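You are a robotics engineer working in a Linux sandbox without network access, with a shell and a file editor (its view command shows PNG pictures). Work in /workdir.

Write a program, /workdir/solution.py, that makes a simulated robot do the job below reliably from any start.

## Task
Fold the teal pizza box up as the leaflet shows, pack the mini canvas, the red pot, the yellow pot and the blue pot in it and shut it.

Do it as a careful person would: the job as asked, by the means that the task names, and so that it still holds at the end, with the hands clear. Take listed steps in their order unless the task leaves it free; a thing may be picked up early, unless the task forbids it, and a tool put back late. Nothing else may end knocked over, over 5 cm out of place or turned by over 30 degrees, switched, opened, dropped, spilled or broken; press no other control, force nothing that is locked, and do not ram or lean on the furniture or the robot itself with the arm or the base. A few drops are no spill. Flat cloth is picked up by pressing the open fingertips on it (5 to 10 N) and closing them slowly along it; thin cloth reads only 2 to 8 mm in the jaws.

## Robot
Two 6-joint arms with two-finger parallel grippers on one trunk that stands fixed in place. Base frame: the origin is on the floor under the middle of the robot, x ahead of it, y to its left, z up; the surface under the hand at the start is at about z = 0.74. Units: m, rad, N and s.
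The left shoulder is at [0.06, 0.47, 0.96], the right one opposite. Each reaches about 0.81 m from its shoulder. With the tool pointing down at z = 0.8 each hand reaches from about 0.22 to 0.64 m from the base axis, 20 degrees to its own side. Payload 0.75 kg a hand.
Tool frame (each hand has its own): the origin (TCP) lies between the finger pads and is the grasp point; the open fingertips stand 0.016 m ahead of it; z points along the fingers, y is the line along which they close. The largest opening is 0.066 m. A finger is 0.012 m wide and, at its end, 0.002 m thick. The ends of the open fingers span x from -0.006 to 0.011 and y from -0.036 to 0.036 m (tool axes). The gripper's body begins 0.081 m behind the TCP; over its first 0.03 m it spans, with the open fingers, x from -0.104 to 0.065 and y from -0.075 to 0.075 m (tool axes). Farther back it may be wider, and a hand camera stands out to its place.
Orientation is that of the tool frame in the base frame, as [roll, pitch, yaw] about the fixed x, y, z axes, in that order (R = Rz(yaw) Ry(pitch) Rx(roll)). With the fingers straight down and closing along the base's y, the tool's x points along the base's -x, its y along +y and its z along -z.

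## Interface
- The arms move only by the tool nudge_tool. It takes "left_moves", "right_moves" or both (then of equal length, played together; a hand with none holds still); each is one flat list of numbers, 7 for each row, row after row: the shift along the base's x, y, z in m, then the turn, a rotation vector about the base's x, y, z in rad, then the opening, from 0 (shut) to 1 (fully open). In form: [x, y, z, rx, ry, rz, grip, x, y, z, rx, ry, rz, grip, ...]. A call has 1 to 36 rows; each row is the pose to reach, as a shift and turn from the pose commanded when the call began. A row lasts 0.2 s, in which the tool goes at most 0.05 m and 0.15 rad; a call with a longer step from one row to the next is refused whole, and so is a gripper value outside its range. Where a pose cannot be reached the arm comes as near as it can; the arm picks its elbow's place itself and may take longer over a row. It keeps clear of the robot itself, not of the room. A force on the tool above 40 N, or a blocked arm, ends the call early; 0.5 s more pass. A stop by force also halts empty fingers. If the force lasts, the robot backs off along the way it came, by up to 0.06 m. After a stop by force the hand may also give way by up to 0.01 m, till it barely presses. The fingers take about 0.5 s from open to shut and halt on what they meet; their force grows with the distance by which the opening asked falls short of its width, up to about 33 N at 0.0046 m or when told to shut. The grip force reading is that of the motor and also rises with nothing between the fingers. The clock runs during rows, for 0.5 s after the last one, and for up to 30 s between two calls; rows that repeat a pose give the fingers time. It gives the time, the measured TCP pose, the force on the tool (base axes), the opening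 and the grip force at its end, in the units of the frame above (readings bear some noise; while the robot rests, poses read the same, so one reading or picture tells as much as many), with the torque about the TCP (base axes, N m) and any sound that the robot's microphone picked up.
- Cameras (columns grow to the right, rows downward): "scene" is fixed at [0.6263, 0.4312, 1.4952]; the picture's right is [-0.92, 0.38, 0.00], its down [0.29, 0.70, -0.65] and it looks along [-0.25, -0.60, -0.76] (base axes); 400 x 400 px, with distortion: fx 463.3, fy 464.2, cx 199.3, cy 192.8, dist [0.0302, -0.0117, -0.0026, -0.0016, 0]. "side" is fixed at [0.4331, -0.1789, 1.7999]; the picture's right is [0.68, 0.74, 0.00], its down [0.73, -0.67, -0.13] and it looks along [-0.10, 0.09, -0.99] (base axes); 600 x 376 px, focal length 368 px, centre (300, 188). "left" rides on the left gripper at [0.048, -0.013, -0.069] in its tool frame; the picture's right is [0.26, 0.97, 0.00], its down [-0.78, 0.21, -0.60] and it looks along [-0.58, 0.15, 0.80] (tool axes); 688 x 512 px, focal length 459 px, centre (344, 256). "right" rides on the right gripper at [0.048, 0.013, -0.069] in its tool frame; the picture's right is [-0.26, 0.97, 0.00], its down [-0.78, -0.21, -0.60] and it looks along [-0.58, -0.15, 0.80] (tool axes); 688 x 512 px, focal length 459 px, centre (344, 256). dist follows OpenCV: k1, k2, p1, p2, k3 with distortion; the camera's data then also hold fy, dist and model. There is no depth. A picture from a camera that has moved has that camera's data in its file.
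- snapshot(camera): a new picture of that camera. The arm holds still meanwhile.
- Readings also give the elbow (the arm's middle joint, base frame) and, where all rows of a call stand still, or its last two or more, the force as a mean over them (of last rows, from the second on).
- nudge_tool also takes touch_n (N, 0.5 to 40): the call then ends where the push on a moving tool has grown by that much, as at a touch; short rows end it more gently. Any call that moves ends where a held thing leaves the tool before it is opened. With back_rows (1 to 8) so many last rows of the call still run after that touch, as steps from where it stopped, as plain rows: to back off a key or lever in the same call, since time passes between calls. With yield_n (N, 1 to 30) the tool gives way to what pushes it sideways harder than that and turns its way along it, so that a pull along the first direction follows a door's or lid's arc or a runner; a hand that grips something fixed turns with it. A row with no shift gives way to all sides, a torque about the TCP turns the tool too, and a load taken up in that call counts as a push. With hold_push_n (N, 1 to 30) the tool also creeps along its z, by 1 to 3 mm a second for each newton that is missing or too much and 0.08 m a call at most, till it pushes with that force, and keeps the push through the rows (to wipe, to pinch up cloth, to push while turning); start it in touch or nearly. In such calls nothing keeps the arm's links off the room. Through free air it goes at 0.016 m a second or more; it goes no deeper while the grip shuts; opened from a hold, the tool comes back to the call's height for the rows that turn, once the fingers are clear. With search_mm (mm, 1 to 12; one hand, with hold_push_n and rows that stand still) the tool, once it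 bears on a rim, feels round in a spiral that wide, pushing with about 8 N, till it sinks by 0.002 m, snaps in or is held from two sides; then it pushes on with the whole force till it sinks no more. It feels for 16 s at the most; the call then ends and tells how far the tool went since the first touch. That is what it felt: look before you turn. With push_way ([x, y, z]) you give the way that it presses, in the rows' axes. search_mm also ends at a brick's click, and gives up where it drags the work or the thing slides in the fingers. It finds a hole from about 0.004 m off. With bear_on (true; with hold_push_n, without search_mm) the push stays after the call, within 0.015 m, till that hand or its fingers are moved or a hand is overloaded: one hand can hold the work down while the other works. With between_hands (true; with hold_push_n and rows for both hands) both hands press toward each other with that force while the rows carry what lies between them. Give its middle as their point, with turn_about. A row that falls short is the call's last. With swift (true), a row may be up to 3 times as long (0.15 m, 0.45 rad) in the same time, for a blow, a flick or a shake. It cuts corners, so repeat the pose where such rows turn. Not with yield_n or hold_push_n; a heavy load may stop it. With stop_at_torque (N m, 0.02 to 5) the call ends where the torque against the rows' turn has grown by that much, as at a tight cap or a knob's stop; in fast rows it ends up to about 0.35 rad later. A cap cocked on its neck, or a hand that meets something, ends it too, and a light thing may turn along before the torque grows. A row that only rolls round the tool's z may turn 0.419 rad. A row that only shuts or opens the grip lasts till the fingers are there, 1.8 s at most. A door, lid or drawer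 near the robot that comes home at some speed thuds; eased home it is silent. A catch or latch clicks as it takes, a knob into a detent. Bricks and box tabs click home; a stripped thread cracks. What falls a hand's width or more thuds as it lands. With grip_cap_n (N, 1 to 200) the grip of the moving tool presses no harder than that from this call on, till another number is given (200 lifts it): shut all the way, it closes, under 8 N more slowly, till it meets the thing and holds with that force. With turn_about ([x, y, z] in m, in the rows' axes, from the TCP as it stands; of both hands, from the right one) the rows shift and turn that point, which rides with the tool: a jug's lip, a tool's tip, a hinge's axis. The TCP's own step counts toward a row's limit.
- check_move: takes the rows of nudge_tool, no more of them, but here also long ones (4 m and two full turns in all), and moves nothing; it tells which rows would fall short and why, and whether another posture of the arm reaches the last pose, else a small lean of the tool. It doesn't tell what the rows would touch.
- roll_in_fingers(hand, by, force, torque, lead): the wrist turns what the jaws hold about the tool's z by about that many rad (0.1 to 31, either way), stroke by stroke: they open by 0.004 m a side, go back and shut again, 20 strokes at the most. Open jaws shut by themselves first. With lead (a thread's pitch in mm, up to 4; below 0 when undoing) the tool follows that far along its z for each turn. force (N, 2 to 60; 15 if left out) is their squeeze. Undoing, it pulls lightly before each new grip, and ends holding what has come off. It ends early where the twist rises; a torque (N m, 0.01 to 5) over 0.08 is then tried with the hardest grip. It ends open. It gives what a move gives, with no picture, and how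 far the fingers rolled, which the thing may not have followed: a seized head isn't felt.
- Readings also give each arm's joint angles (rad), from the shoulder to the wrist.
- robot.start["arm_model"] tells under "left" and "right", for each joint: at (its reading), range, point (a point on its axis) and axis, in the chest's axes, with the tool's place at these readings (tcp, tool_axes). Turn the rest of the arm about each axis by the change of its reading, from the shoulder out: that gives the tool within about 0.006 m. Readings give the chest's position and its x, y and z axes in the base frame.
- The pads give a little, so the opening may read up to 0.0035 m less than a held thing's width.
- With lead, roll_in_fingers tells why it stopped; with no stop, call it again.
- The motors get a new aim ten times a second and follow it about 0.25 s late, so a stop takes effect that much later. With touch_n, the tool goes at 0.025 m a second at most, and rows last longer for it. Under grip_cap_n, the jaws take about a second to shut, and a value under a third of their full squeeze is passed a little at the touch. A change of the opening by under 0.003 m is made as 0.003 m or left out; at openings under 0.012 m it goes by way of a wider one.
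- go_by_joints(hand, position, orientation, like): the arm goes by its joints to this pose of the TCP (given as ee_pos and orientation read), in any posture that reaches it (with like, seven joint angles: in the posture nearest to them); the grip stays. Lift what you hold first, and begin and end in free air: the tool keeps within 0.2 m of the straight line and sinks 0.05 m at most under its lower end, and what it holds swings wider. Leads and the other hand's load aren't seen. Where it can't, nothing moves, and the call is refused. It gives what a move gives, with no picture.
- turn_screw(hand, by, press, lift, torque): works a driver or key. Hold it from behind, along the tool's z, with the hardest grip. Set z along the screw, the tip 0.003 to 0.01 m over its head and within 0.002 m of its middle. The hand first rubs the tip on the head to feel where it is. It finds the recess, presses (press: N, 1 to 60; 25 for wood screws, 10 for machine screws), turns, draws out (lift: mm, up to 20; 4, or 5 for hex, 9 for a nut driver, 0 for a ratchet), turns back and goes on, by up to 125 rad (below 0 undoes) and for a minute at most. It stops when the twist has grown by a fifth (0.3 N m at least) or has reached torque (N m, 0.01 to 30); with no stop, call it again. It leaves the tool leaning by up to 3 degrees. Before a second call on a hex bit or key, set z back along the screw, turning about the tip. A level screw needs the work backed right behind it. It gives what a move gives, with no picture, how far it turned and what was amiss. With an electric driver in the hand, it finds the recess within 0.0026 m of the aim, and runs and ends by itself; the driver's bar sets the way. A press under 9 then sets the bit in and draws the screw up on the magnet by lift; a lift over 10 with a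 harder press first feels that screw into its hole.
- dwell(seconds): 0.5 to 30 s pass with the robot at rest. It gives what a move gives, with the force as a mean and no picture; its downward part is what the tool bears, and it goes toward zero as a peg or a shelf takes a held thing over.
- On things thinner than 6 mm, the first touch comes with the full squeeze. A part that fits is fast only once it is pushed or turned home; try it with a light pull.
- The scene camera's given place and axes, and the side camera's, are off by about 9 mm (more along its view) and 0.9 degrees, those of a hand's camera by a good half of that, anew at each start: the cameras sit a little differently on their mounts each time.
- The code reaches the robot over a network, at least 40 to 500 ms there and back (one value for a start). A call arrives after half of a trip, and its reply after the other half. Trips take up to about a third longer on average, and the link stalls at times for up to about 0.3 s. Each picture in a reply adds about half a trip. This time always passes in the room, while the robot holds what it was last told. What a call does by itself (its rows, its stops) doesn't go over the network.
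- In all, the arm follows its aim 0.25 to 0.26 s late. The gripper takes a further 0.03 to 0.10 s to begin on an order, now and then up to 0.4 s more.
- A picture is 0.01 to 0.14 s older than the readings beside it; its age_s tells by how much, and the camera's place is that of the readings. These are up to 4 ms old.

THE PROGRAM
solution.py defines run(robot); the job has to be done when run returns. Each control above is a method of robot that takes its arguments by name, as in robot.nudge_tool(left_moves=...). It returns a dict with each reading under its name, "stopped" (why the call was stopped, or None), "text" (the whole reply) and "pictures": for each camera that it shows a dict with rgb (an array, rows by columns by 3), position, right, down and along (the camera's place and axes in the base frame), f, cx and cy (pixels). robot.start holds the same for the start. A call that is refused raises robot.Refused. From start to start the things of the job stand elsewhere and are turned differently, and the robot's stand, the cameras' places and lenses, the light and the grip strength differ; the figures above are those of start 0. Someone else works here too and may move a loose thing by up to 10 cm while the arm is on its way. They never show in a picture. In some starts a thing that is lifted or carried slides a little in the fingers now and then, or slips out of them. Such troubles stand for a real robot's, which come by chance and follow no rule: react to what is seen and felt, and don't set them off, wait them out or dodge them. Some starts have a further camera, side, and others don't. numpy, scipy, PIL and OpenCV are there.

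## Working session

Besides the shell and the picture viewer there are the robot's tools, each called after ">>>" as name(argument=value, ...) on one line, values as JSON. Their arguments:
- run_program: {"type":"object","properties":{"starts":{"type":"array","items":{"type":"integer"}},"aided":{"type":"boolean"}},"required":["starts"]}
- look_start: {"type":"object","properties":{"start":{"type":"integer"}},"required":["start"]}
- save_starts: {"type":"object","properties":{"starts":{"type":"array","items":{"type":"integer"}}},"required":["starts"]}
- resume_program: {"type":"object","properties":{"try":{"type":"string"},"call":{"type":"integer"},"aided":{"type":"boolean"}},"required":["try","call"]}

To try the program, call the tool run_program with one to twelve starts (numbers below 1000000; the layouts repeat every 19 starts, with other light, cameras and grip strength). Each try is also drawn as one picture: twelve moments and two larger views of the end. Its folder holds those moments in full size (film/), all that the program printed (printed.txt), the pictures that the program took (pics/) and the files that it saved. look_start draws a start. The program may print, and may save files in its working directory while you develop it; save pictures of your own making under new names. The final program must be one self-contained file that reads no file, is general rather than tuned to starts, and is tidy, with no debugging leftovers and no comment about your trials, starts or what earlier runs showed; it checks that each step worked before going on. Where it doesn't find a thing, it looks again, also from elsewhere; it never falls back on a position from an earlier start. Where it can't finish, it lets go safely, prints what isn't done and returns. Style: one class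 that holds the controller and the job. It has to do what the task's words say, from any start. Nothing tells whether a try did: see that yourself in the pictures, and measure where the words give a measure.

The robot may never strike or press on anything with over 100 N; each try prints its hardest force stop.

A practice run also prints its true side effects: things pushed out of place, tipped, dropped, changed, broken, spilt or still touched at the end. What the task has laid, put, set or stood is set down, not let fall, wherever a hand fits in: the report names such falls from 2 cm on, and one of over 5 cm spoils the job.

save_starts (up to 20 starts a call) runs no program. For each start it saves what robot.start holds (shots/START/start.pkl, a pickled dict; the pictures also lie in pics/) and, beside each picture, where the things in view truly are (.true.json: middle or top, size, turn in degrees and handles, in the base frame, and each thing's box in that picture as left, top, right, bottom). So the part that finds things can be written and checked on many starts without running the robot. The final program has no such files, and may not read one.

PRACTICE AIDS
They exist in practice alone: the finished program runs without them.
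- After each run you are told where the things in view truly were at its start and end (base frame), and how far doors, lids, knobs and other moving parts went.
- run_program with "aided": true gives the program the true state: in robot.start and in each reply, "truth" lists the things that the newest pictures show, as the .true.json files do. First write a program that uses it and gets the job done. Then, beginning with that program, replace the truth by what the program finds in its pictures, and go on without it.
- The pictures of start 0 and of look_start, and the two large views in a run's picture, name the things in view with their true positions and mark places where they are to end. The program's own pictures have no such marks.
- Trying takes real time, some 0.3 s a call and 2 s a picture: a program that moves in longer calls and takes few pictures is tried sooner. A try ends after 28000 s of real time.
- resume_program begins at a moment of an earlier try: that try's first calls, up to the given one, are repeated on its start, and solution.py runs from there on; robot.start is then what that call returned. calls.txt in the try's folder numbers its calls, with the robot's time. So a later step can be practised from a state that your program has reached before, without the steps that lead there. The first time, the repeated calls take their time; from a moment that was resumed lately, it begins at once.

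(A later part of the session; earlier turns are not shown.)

>>> resume_program(try="046_start17", call=171, aided=true)

```text
start 17: the program ran to its end; ended at 351 s after 16 calls; force stops 1, the hardest at 40 N; side effects: kit box is still touched; kit box front is still touched; kit box inner is still touched; picture: runs/049_start17/film.png
truly, at the start (base frame, m): teal pizza box middle [0.408, -0.032, 0.741], turned 177.0 degrees; mini canvas middle [0.551, 0.341, 0.749], turned -136.0 degrees; teal pizza box inside top [0.408, -0.034, 0.743], turned 177.0 degrees; red pot middle [0.433, 0.311, 0.75], turned -96.0 degrees; yellow pot middle [0.379, 0.222, 0.75], turned -60.0 degrees; blue pot middle [0.285, 0.218, 0.75], turned -122.0 degrees; teal pizza box right side middle [0.296, -0.026, 0.741], turned to 0.0 degrees (shut 90.0, open 0.0); teal pizza box right back ear middle [0.289, -0.142, 0.741], turned to 0.0 degrees (shut 90.0, open 0.0); teal pizza box right front ear middle [0.303, 0.091, 0.741], turned to -0.0 degrees (shut 90.0, open 0.0); teal pizza box back wall middle [0.401, -0.15, 0.741], turned to -0.0 degrees (shut 90.0, open 0.0); teal pizza box front wall middle [0.415, 0.085, 0.741], turned to -0.0 degrees (shut 90.0, open 0.0); teal pizza box wall top middle [0.416, 0.113, 0.741], turned to -0.0 degrees (shut 90.0, open 0.0); teal pizza box inner wall middle [0.418, 0.142, 0.741], turned to 0.0 degrees (shut 90.0, open 0.0); teal pizza box right lid wing middle [0.292, -0.259, 0.741], turned to 0.0 degrees (shut 90.0, open 0.0); teal pizza box left side middle [0.52, -0.039, 0.741], turned to 0.0 degrees (shut 90.0, open 0.0); teal pizza box lid middle [0.394, -0.261, 0.741], turned to 0.0 degrees (shut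 90.0, open 0.0)
truly, at the end (base frame, m): teal pizza box middle [0.385, -0.017, 0.786], turned -180.0 degrees; mini canvas middle [0.551, 0.341, 0.749], turned -136.0 degrees; teal pizza box inside top [0.385, -0.019, 0.787], turned -180.0 degrees; red pot middle [0.433, 0.311, 0.75], turned -96.0 degrees; yellow pot middle [0.389, 0.209, 0.75], turned -35.0 degrees; blue pot middle [0.285, 0.218, 0.75], turned -122.0 degrees; teal pizza box front wall middle [0.384, 0.06, 0.842], turned to 90.5 degrees (shut 90.0, open 0.0); teal pizza box inner wall middle [0.384, 0.048, 0.845], turned to 131.4 degrees (shut 90.0, open 0.0); teal pizza box wall top middle [0.384, 0.048, 0.868], turned to 32.4 degrees (shut 90.0, open 0.0); teal pizza box left front ear middle [0.441, 0.057, 0.841], turned to 89.9 degrees (shut 90.0, open 0.0); teal pizza box right front ear middle [0.327, 0.057, 0.84], turned to 90.0 degrees (shut 90.0, open 0.0); teal pizza box back wall middle [0.386, -0.128, 0.75], turned to 10.0 degrees (shut 90.0, open 0.0); teal pizza box right side middle [0.299, -0.027, 0.81], turned to 91.9 degrees (shut 90.0, open 0.0); teal pizza box left side middle [0.471, -0.025, 0.811], turned to 89.5 degrees (shut 90.0, open 0.0); teal pizza box right back ear middle [0.293, -0.135, 0.77], turned to -15.1 degrees (shut 90.0, open 0.0); teal pizza box left back ear middle [0.475, -0.134, 0.771], turned to -5.9 degrees (shut 90.0, open 0.0)
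truly, parts that move: teal pizza box right side turns from 90 (shut) to 0 (open) degrees: 0 at the start, 0 to 91.9 on the way, 91.9 at the end; teal pizza box right back ear turns from 90 (shut) to 0 (open) degrees: 0 at the start, -17.1 to 0 on the way, -15.1 at the end; teal pizza box right front ear turns from 90 (shut) to 0 (open) degrees: -0 at the start, -0 to 90 on the way, 90 at the end; teal pizza box back wall turns from 90 (shut) to 0 (open) degrees: -0 at the start, -0 to 10 on the way, 10 at the end; teal pizza box front wall turns from 90 (shut) to 0 (open) degrees: -0 at the start, -0 to 90.5 on the way, 90.5 at the end; teal pizza box wall top turns from 90 (shut) to 0 (open) degrees: -0 at the start, -0 to 84.1 on the way, 32.4 at the end; teal pizza box inner wall turns from 90 (shut) to 0 (open) degrees: 0 at the start, 0 to 131.4 on the way, 131.4 at the end; teal pizza box right lid wing turns from 90 (shut) to 0 (open) degrees: 0 at the start, 0 to 0 on the way, 0 at the end
174 low l[  1 -77   6] e[ 1  3 -1] o44/1 | 384,-35,741 177 t0 fw=86 top=74 iw=68
175 26 l[  0 -79   3] e[ 3  3 -4] o27/6 | 383,-34,741 178 t0 fw=88 top=59 iw=97
176 18 l[  0 -80   4] e[ 3  4 -4] o24/26 | 383,-34,741 178 t0 fw=89 top=45 iw=114
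177 shut l[  1 -80   3] e[ 5  5 -6] o22/27 | 382,-33,741 178 t0 fw=90 top=38 iw=122
178 f5 l[  0 -81   7] e[ 3  2 -2] o22/26 | 383,-31,743 178 t1 fw=90 top=34 iw=126
179 f10 l[  0 -81  14] e[0 0 5] o22/25 | 385,-29,747 177 t4 fw=90 top=34 iw=127
180 f0 l[  0 -80   4] e[ 2  0 -5] o21/29 | 383,-28,741 178 t0 fw=90 top=30 iw=130
181 open l[  0 -81   5] e[ 3  1 -4] o31/3 | 383,-29,741 178 t0 fw=88 top=42 iw=113
!! stopped in row 3 (left hand): the force on the tool passed its limit at 40 N (the readings are from after the stop); the commanded pose is now the measured one []
182 up l[  0 -76  28] e[ 18  -1 -52] o31/7 | 374,-21,755 -177 t7 fw=88 top=40 iw=112
['stops so far: 1, the hardest at 40 N', 'stopped in row 3 (left hand): the force on the tool passed its limit at 40 N (the readings are from after the stop); the commanded pose is now the measured one']
185 f4 l[  0 -79  38] e[  8  -4 -16] o22/28 | 383,-22,763 -179 t11 fw=90 top=32 iw=130
['stops so far: 1, the hardest at 40 N']
186 f15 l[  1 -79  35] e[  8  -5 -19] o22/28 | 383,-22,761 -179 t10 fw=90 top=32 iw=130
['stops so far: 1, the hardest at 40 N']
187 up l[  2 -75  73] e[  6  -6 -27] o21/25 | 385,-17,786 -180 t20 fw=90 top=32 iw=131
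['stops so far: 1, the hardest at 40 N']
```

```bash
cd /workdir; ls
```

```text
__pycache__
cal17.py
chk.py
dev0.py
dev1.py
dev2.py
dev3.py
dev4.py
dev5.py
err.py
fing.py
flatfit.py
fric.py
mos.py
pics
reach.py
runs
shots
solution.py
start0
sv.py
top.py
ut.py
v
```

```bash
cd /workdir; cat dev0.py dev1.py dev2.py
```

```text
import numpy as np, pickle
from scipy.spatial.transform import Rotation as Rot
SG={'left':-1,'right':1}
L1,A1,L2,L3=0.3058,0.1956,0.3001,0.1998
def Rz(a): c,s=np.cos(a),np.sin(a); return np.array([[c,-s,0],[s,c,0],[0,0,1.]])
def Ry(a): c,s=np.cos(a),np.sin(a); return np.array([[c,0,s],[0,1,0],[-s,0,c]])
def Rx(a): c,s=np.cos(a),np.sin(a); return np.array([[1,0,0],[0,c,-s],[0,s,c]])
def rv(R): return Rot.from_matrix(R).as_rotvec()
def Rv(v): return Rot.from_rotvec(v).as_matrix()
def sh(h): return np.array([0.06,-0.47*SG[h],0.96])
def fk(h,q):
    s=SG[h]; B=Rz(s*q[0]); F=B@Ry(q[1]+q[2]); R=F@Rz(s*q[3])@Ry(q[4])@Rz(s*q[5])
    return sh(h)+L1*(B@Ry(q[1]+A1))[:,2]+L2*F[:,2]+L3*R[:,2],R
LO=np.array([-3.054,-1.815,0.035,-3.054,-1.83,-3.054]);HI=np.array([3.054,1.2217,3.106,3.054,2.199,3.054])
def ik(h,p,R):
    s=SG[h]; w=p-L3*R[:,2]-sh(h); a=np.arctan2(w[1],w[0]); r=np.hypot(w[0],w[1]); d=np.hypot(r,w[2])
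    c=(d*d-L1*L1-L2*L2)/(2*L1*L2)
    if c>1: return None
    e=np.arccos(c); u=np.arctan2(r,w[2])-np.arctan2(L2*np.sin(e),L1+L2*np.cos(e))
    M=(Rz(a)@Ry(u+e)).T@R
    q=np.array([s*a,u-A1,e+A1,s*np.arctan2(M[1,2],M[0,2]),np.arccos(M[2,2]),s*np.arctan2(M[2,1],-M[2,0])])
    return q
def ok(h,p,R,m=0.1):
    q=ik(h,p,R); return q is not None and (q>LO+m).all() and (q<HI-m).all() and q[2]>0.45 and q[4]>0.25
def q6(r,h): return np.delete(np.array(r[h+'_joint angles']),2)
def pose(r,h): return np.array(r[h+'_ee_pos']),Rot.from_euler('xyz',r[h+'_orientation']).as_matrix()
DOWN=np.diag([-1.,1,-1])
def ori(yaw,tilt=0,tdir=0):
    "camera looks toward heading yaw; fingers point tilt from the vertical toward heading tdir"
    return Rv(tilt*np.array([np.sin(tdir),-np.cos(tdir),0]))@Rz(yaw)@DOWN
class Dev:
    def __init__(s,robot):
        s.robot=robot; s.r=robot.start; s.log=[]
        s.cmd={h:list(pose(s.r,h))+[min(1,s.r[h+'_opening']/0.0659)] for h in SG}
    def go(s,h,p=None,R=None,g=None,v=0.03,w=0.12,hold=0,**kw):
        p0,R0,g0=s.cmd[h]; p=p0 if p is None else np.array(p,float); R=R0 if R is None else R; g=g0 if g is None else g
        d=p-p0; r=rv(R@R0.T); n=int(max(np.linalg.norm(d)/v,np.linalg.norm(r)/w))+1
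        assert n+hold<=36
        rows=[]
        for i in list(range(1,n+1))+[n]*hold: rows+=list(d*i/n)+list(r*i/n)+[g]
        s.r=s.robot.nudge_tool(**{h+'_moves':[float(x) for x in rows]},**kw)
        s.cmd[h]=[p,R,g]; s.log.append(('go',h,p,R,g,s.r))
        if s.r['stopped'] or 'out of reach' in s.r['text']: print('!!',s.r['stopped'],[l for l in s.r['text'].split('\n') if 'reach' in l])
        return s.r
    def snap(s,c):
        r=s.robot.snapshot(camera=c); s.log.append(('snap',c,r)); return r
    def dump(s): pickle.dump((s.robot.start,s.log),open('log.pkl','wb'))
def jac(h,q):
    s=SG[h]; B=Rz(s*q[0]); F=B@Ry(q[1]+q[2]); G=F@Rz(s*q[3]); R=G@Ry(q[4])@Rz(s*q[5])
    e=L1*(B@Ry(q[1]+A1))[:,2]; w=e+L2*F[:,2]; t=w+L3*R[:,2]
    ax=[s*B[:,2],B[:,1],B[:,1],s*F[:,2],G[:,1],s*R[:,2]]; o=[0*e,0*e,e,w,w,w]
    return np.array([np.r_[np.cross(a,t-b),a] for a,b in zip(ax,o)]).T
def grav(h,q):
    s=SG[h]; B=Rz(s*q[0]); F=B@Ry(q[1]+q[2]); G=F@Rz(s*q[3]); R=G@Ry(q[4])@Rz(s*q[5])
    e=L1*(B@Ry(q[1]+A1))[:,2]; w=e+L2*F[:,2]; t=w+0.08*R[:,2]
    T=lambda ax,o,ms: sum(m*np.cross(p-o,[0,0,-9.8])@ax for m,p in ms)
    ms=[(0.8,e*.7),(0.7,(e+w)/2),(0.8,t)]
    return np.array([0,T(B[:,1],0,ms),T(B[:,1],e,ms[1:]),T(s*F[:,2],w,ms[2:]),T(G[:,1],w,ms[2:]),0])
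from dev0 import *
import ut,time
def hom(p,R): T=np.eye(4); T[:3,:3]=R; T[:3,3]=p; return T
KP=np.array([43,265,227,10,37,10.])
class D1:
    def __init__(s,robot,state=None):
        s.robot=robot; s.r=robot.start; s.log=[]; s.cal=pickle.load(open('/workdir/v/c17.pkl','rb'))
        s.cmd={};s.goal={};s.dir={};s.grip={h:1.0 for h in SG}; s.bias={h:np.zeros(6) for h in SG}; s.tr={}; s.n=0
        s.states={}; s.force={h:np.zeros(3) for h in SG}
        if state:
            import glob; s.__dict__.update(pickle.load(open(glob.glob(f'/workdir/runs/{state[0]:03d}*/states.pkl')[0],'rb'))[state[1]]); s.n=state[1]
        s.upd(s.r)
    def keep(s,name):
        pickle.dump({k:getattr(s,k) for k in('cmd','goal','dir','grip','bias','tr','force')},open(name+'.pkl','wb')); print('KEEP',name,'calls',s.n)
    def upd(s,r):
        if 'left_ee_pos' in r: s.r=r
        for t in r.get('truth',[]): s.tr[t['name'].replace('teal pizza box ','')]=t
        s.seen=[t['name'].replace('teal pizza box ','') for t in r.get('truth',[])]
    def store(s):
        import copy; s.states[s.n]=copy.deepcopy({k:getattr(s,k) for k in('cmd','goal','dir','grip','bias','tr','force')}); pickle.dump(s.states,open('states.pkl','wb'))
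    def call(s,f,**kw):
        r=getattr(s.robot,f)(**kw); s.n+=1; s.upd(r)
        if r.get('stopped') or 'out of reach' in r['text'] or 'sound' in r['text'] or 'heard' in r['text']: print('!!',r['stopped'],[l for l in r['text'].split('\n') if 'reach' in l or 'sound' in l or 'heard' in l])
        return r
    def tip(s,h,q=None):
        x=s.cal[h]; p,R=fk(h,(q6(s.r,h) if q is None else q)+x[:6]); return p+R@x[6:9]+x[9:12],R@Rv(x[12:15])
    def joints(s,h,p,R):
        x=s.cal[h]; R=R@Rv(-x[12:15]); q=ik(h,p-R@x[6:9]-x[9:12],R)
        assert q is not None,('unreachable',h,p)
        q=q-x[:6]; assert (q>LO).all() and (q<HI).all(),('limit',h,p,q)
        return q
    def band(s,h,q):
        g=grav(h,q)
        return np.array([0,3.9+2.3*g[1],2.9*g[2],14*g[3],17*g[4]+.5,0])/1000,np.array([5,3.5+1.1*abs(g[1]),7.5,2.5,2.3,4.6])/1000
    def jump(s,h,p,R):
        q=s.joints(h,np.array(p),R); c,b=s.band(h,q); P,Q=fk(h,q-c)
        s.call('go_by_joints',hand=h,position=[float(x) for x in P],orientation=[float(x) for x in Rot.from_matrix(Q).as_euler('xyz')])
        s.cmd[h]=(P,Q); s.goal[h]=(np.array(p),R); s.dir[h]=np.zeros(6); s.bias[h]*=0; s.force[h]=np.zeros(3)
    def send(s,cm,**kw):
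        import re
        n=max(len(v) for v in cm.values()); k=0; again=0
        cm={h:v+[v[-1]]*(n-len(v)) for h,v in cm.items()}
        while k<n:
            a={}
            m=max(int(max(np.linalg.norm(v[k][0]-s.cmd[h][0])/0.02,np.linalg.norm(rv(v[k][1]@s.cmd[h][1].T))/0.14)*(np.linalg.norm(v[k][0]-s.cmd[h][0])>0.045 or np.linalg.norm(rv(v[k][1]@s.cmd[h][1].T))>0.145)) for h,v in cm.items())
            for h,v in cm.items():
                P,Q=s.cmd[h]; v[k:k]=[(P+(v[k][0]-P)*i/(m+1),Rv(rv(v[k][1]@Q.T)*i/(m+1))@Q,v[k][2]) for i in range(1,m+1)]
            n+=m
            for h,v in cm.items():
                v=v[k:k+36]; P,Q=s.cmd[h]
                a[h+'_moves']=[float(x) for p,R,g in v for x in(*(p-P),*rv(R@Q.T),g)]
                s.cmd[h]=v[-1][:2]; s.grip[h]=v[-1][2]
            r=s.call('nudge_tool',**a,**kw)
            if r['stopped']:
                for h in cm: s.cmd[h]=fk(h,q6(r,h)-s.band(h,q6(r,h))[0])
                if 'held thing' in r['stopped'] and again<8: again+=1; k+=int(re.search(r'row (\d+)',r['stopped']).group(1))-1; continue
                return
            k+=36
    def push(s,h,q,F): return jac(h,q)[:len(F)].T@F/KP
    def path(s,v=0.025,w=0.1,hold=0,kw={},**ways):
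        "ways: hand -> list of (p,R,grip,force); equal lengths are played together"
        ways={h:(x if isinstance(x,list) else [x]) for h,x in ways.items()}; cm={h:[] for h in ways}
        for k in range(len(next(iter(ways.values())))):
            seg={}
            for h,x in ways.items():
                p,R,g,F=(list(x[k])+[None]*3)[:4]; p0,R0=s.goal[h]; g0=cm[h][-1][2] if cm[h] else s.grip[h]
                seg[h]=(p0,R0,g0,p0 if p is None else np.array(p,float),R0 if R is None else R,g0 if g is None else g,np.r_[s.force[h],0,0,0][:6],np.zeros(6) if F is None else np.r_[F,0,0,0][:6])
            n=max(int(max(np.linalg.norm(a[3]-a[0])/v,np.linalg.norm(rv(a[4]@a[1].T))/w,abs(a[5]-a[2])/.35,np.linalg.norm(a[7]-a[6])/3)-1e-6)+1 for a in seg.values())
            for h,(p0,R0,g0,p,R,g,F0,F) in seg.items():
                q0=s.joints(h,p0,R0); r=rv(R@R0.T)
                for i in range(1,n+1):
                    q=s.joints(h,p0+(p-p0)*i/n,Rv(r*i/n)@R0); d=np.clip(s.dir[h]+(q-q0)/0.001,-1,1)
                    s.bias[h]=s.bias[h]*np.exp(-abs(q-q0)/0.05)*(d*s.dir[h]>0); s.dir[h]=d; q0=q
                    c,b=s.band(h,q); cm[h].append((*fk(h,q-c+b*d+s.bias[h]+s.push(h,q,F0+(F-F0)*i/n)),g0+(g-g0)*i/n))
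                s.goal[h]=(p,R); s.force[h]=F
        s.send({h:x+[x[-1]]*hold for h,x in cm.items()},**kw)
    def settle(s,*hs,n=2,tol=0.0012):
        for k in range(n):
            cm={}
            for h in hs:
                if np.linalg.norm(s.tip(h)[0]-s.goal[h][0])<tol: continue
                q=s.joints(h,*s.goal[h]); e=q-q6(s.r,h); m=abs(e)>0.0015; same=e*s.dir[h]>0.9*abs(e)
                s.bias[h]=np.where(m,np.where(same,s.bias[h]+e,0),s.bias[h]); s.dir[h]=np.where(m,np.sign(e),s.dir[h])
                c,b=s.band(h,q); cm[h]=[(*fk(h,q-c+b*s.dir[h]+s.bias[h]+s.push(h,q,s.force[h])),s.grip[h])]
            if cm: s.send(cm)
    def box(s):
        t=s.tr['teal pizza box']; return np.array(t['centre'][:2]+[0.74]),Rz(np.radians(t['yaw']))
    def show(s,tag,*hs,parts=()):
        c,B=s.box(); t=s.tr['teal pizza box']; s.store()
        o=f"{s.n:3d} {tag:10s}"
        for h in hs:
            p=s.tip(h)[0]; o+=f" {h[0]} tip{(B.T@(p-c)*1000).round(1)} err{(B.T@(p-s.goal[h][0])*1000).round(1)} o{s.r[h+'_opening']*1000:.0f}"
        print(o,'|',t['centre'],t['yaw'],t['tilt'],{k:(s.tr[k]['now'] if k in s.seen else None) for k in parts})
    def snap(s,c):
        r=s.call('snapshot',camera=c); s.store(); s.log.append((c,dict(s.r,pictures=r['pictures'],truth=r.get('truth')),{h:s.tip(h) for h in SG})); return r
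    def dump(s): pickle.dump(s.log,open('log.pkl','wb'))
from dev1 import *
rad=np.radians; Z=np.array([0,0,1.])
def hd(a): return np.array([np.cos(rad(a)),np.sin(rad(a)),0])
def lean(R,a,toward): return Rv(rad(a)*np.cross(Z,hd(toward)))@R
def tool(look,a=0,toward=0): return lean(Rz(rad(look))@DOWN,a,toward)
SHORT={'right side':'Rs','left side':'Ls','right front ear':'Rfe','left front ear':'Lfe','right back ear':'Rbe','left back ear':'Lbe','front wall':'fw','wall top':'top','inner wall':'iw','back wall':'bw','lid':'lid','right lid wing':'Rw','left lid wing':'Lw','lid flap':'flap'}
class D2(D1):
    def fix(s):
        s.c,s.B=s.box()
    def W(s,p,R=None,o=None,f=None):
        return (s.c+s.B@np.array(p,float)/1000,None if R is None else s.B@R,None if o is None else o/66,None if f is None else (np.reshape(f,(-1,3))@s.B.T).ravel())
    def F(s,p,R,u,o,g=None,f=None):
        "the fingertip lying toward u at p"
        return s.W(np.array(p)-np.sign(R[:,1]@u)*R[:,1]*o/2,R,o if g is None else g,f)
    def loc(s,h):
        c,B=s.box(); return B.T@(s.tip(h)[0]-c)*1000
    def ang(s,k): return s.tr[k]['now']
    def sh(s,tag,*hs,parts=None):
        s.store(); t=s.tr['teal pizza box']; o=f'{s.n} {tag}'
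        for h in hs: o+=f" {h[0]}{s.loc(h).round().astype(int)} e{(s.B.T@(s.tip(h)[0]-s.goal[h][0])*1000).round().astype(int)} o{s.r[h+'_opening']*1000:.0f}/{s.r[h+'_finger_force']:.0f}"
        print(o,f"| {t['centre'][0]*1000:.0f},{t['centre'][1]*1000:.0f},{t['centre'][2]*1000:.0f} {t['yaw']:.0f} t{t['tilt']}",' '.join(f"{v}={s.ang(k):.0f}" for k,v in SHORT.items() if k in s.seen and (abs(s.ang(k))>2 if parts is None else v in parts.split())))
    def hold(s,h,x,y,R,push=20,high=70):
        z=4.5+4.8*abs(R[2,0])
        s.jump(h,*s.W((x,y,high),R)[:2]); s.path(**{h:s.W((x,y,12),R,66)}); s.settle(h,n=1)
        s.path(**{h:[s.W((x,y,z),R,66,-2*Z),s.W((x,y,z-1),R,66,-push*Z)]},v=0.006); s.sh('hold',h); print(s.r[h+'_wrist_force'],s.r[h+'_torque'])
    def lift(s,h,out,hinge,L,along,look,tilt=0,top=45,roll=-8,N=7,k=0.13,steps=3):
        u=hd(out); t=np.cross(Z,u); R=lean(lean(Rz(rad(look))@DOWN,tilt,out+90),roll,out+180)
        P=lambda a,z,f=None: s.F(u*a+t*along+Z*z,R,u,66,None,f)
        z=1.5+4.8*abs(R[2,0]); e=hinge+L
        s.jump(h,*P(e+10,70)[:2]); s.path(**{h:P(e+10,z+5)}); s.settle(h,n=1)
        s.path(**{h:[P(e+8,z-1,-3*Z),P(e+2,z-1,-3*Z-3*u),P(e-1,z-1,-3*Z-N*u)]},v=0.004); s.sh('edge',h)
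        p,Q=s.tip(h); f=s.B.T@(p-s.c+np.sign(Q[:,1]@s.B@u)*Q[:,1]*0.033)*1000; e=f@u; z=f[2]; print('   edge',e-hinge-L,z)
        def A(th,N=N):
            c,n=np.cos(rad(th)),np.sin(rad(th)); T=k*rad(min(th,0.43*th+5.7))/L*1000
            return P(e-L+L*c,z+L*n,-N*(u*c+Z*n)+T*(Z*c-u*n))
        for i in range(steps):
            s.path(**{h:[A(x) for x in np.linspace(top*i/steps,top*(i+1)/steps,4)[1:]]},v=0.008); s.sh(f'lift{top*(i+1)/steps:.0f}',h)
        r=0.57*(top-10)
        s.path(**{h:[A((top+r)/2,4),A(r,1),P(e-L+L*np.cos(rad(r))+9,z+L*np.sin(rad(r)))]}); s.sh('off',h)
    def up(s,h,z=90,o=None):
        p=s.goal[h][0].copy(); p[2]=0.74+z/1000; s.path(**{h:(p,None,None if o is None else o/66)})
    def pinch(s,h,out,hinge,L,along,look,tilt=0,top=42,span=None,inset=8,jump=True):
        u=hd(out); t=np.cross(Z,u); R0=lean(Rz(rad(look))@DOWN,tilt,out+90)
        P=lambda a,z,r,o,g=None: s.F(u*a+t*along+Z*z,lean(R0,r,out+180),-u,o,g)
        a=hinge-inset; o=min(66,L+inset+6); w=L+inset
        if jump: s.jump(h,*P(a,70,-2.2,o)[:2])
        s.path(**{h:P(a,12,-2.2,o)}); s.settle(h)
        s.path(**{h:P(a,-10,-2.2,o)},v=0.006); s.sh('press',h)
        s.path(**{h:P(a+2,-10,-2.2,w,w-7)},kw=dict(grip_cap_n=12),hold=6); s.sh('cap',h)
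        s.path(**{h:[P(a+2,-10,r,w,w-7 if r<10 else w-14) for r in np.linspace(2,top,9)]},w=0.06); s.sh('roll',h)
        s.path(**{h:[P(a+2,-10,r,w,w-14) for r in np.linspace(top,top*.5,4)[1:]]},w=0.06)
        s.path(**{h:P(a+2,2,top*.5,w,w-14)}); s.path(**{h:P(a,8,top*.5,66)},kw=dict(grip_cap_n=200)); s.sh('open',h)
    def over(s,h,out,hinge,L,along,look,t0,t1,tilt=0,roll=0,steps=6):
        u=hd(out); t=np.cross(Z,u); R=lean(lean(Rz(rad(look))@DOWN,tilt,out+90),roll,out+180)
        P=lambda a,z: s.F(u*a+t*along+Z*z,R,u,66)
        d=min(L*np.sin(rad(t0))-4,14)
        def A(th):
            c,n=np.cos(rad(th)),np.sin(rad(th))
            if th<=90: return P(hinge+L*c+1.4*n,1.4+L*n-d)
            return P(hinge+(L-d)*c+1.4*n,1.4+(L-d)*n-1.4*c)
        e=hinge+L*np.cos(rad(t0))
        s.path(**{h:[P(e+9,L*np.sin(rad(t0))+6),P(e+9,1.4+L*np.sin(rad(t0))-d)]}); s.sh('pre',h)
        off=np.zeros(3); prev=t0
        for th in np.linspace(t0,t1,steps+1)[1:]:
            s.path(**{h:[(A(x)[0]+off,A(x)[1]) for x in np.linspace(prev,th,3)[1:]]},v=0.012); prev=th
            off+=0.8*(A(th)[0]-s.tip(h)[0]); off*=min(1,0.03/np.linalg.norm(off)); s.sh(f'th{th:.0f}',h)
        rest=0.57*(t1-10)
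        s.path(**{h:[(A(x)[0]+off*(x-rest)/(t1-rest),) for x in np.linspace(t1,rest,5)[1:]]+[(A(rest)[0]+s.B@u*0.012,)]},v=0.015)
        s.up(h); s.sh('rest',h)
```

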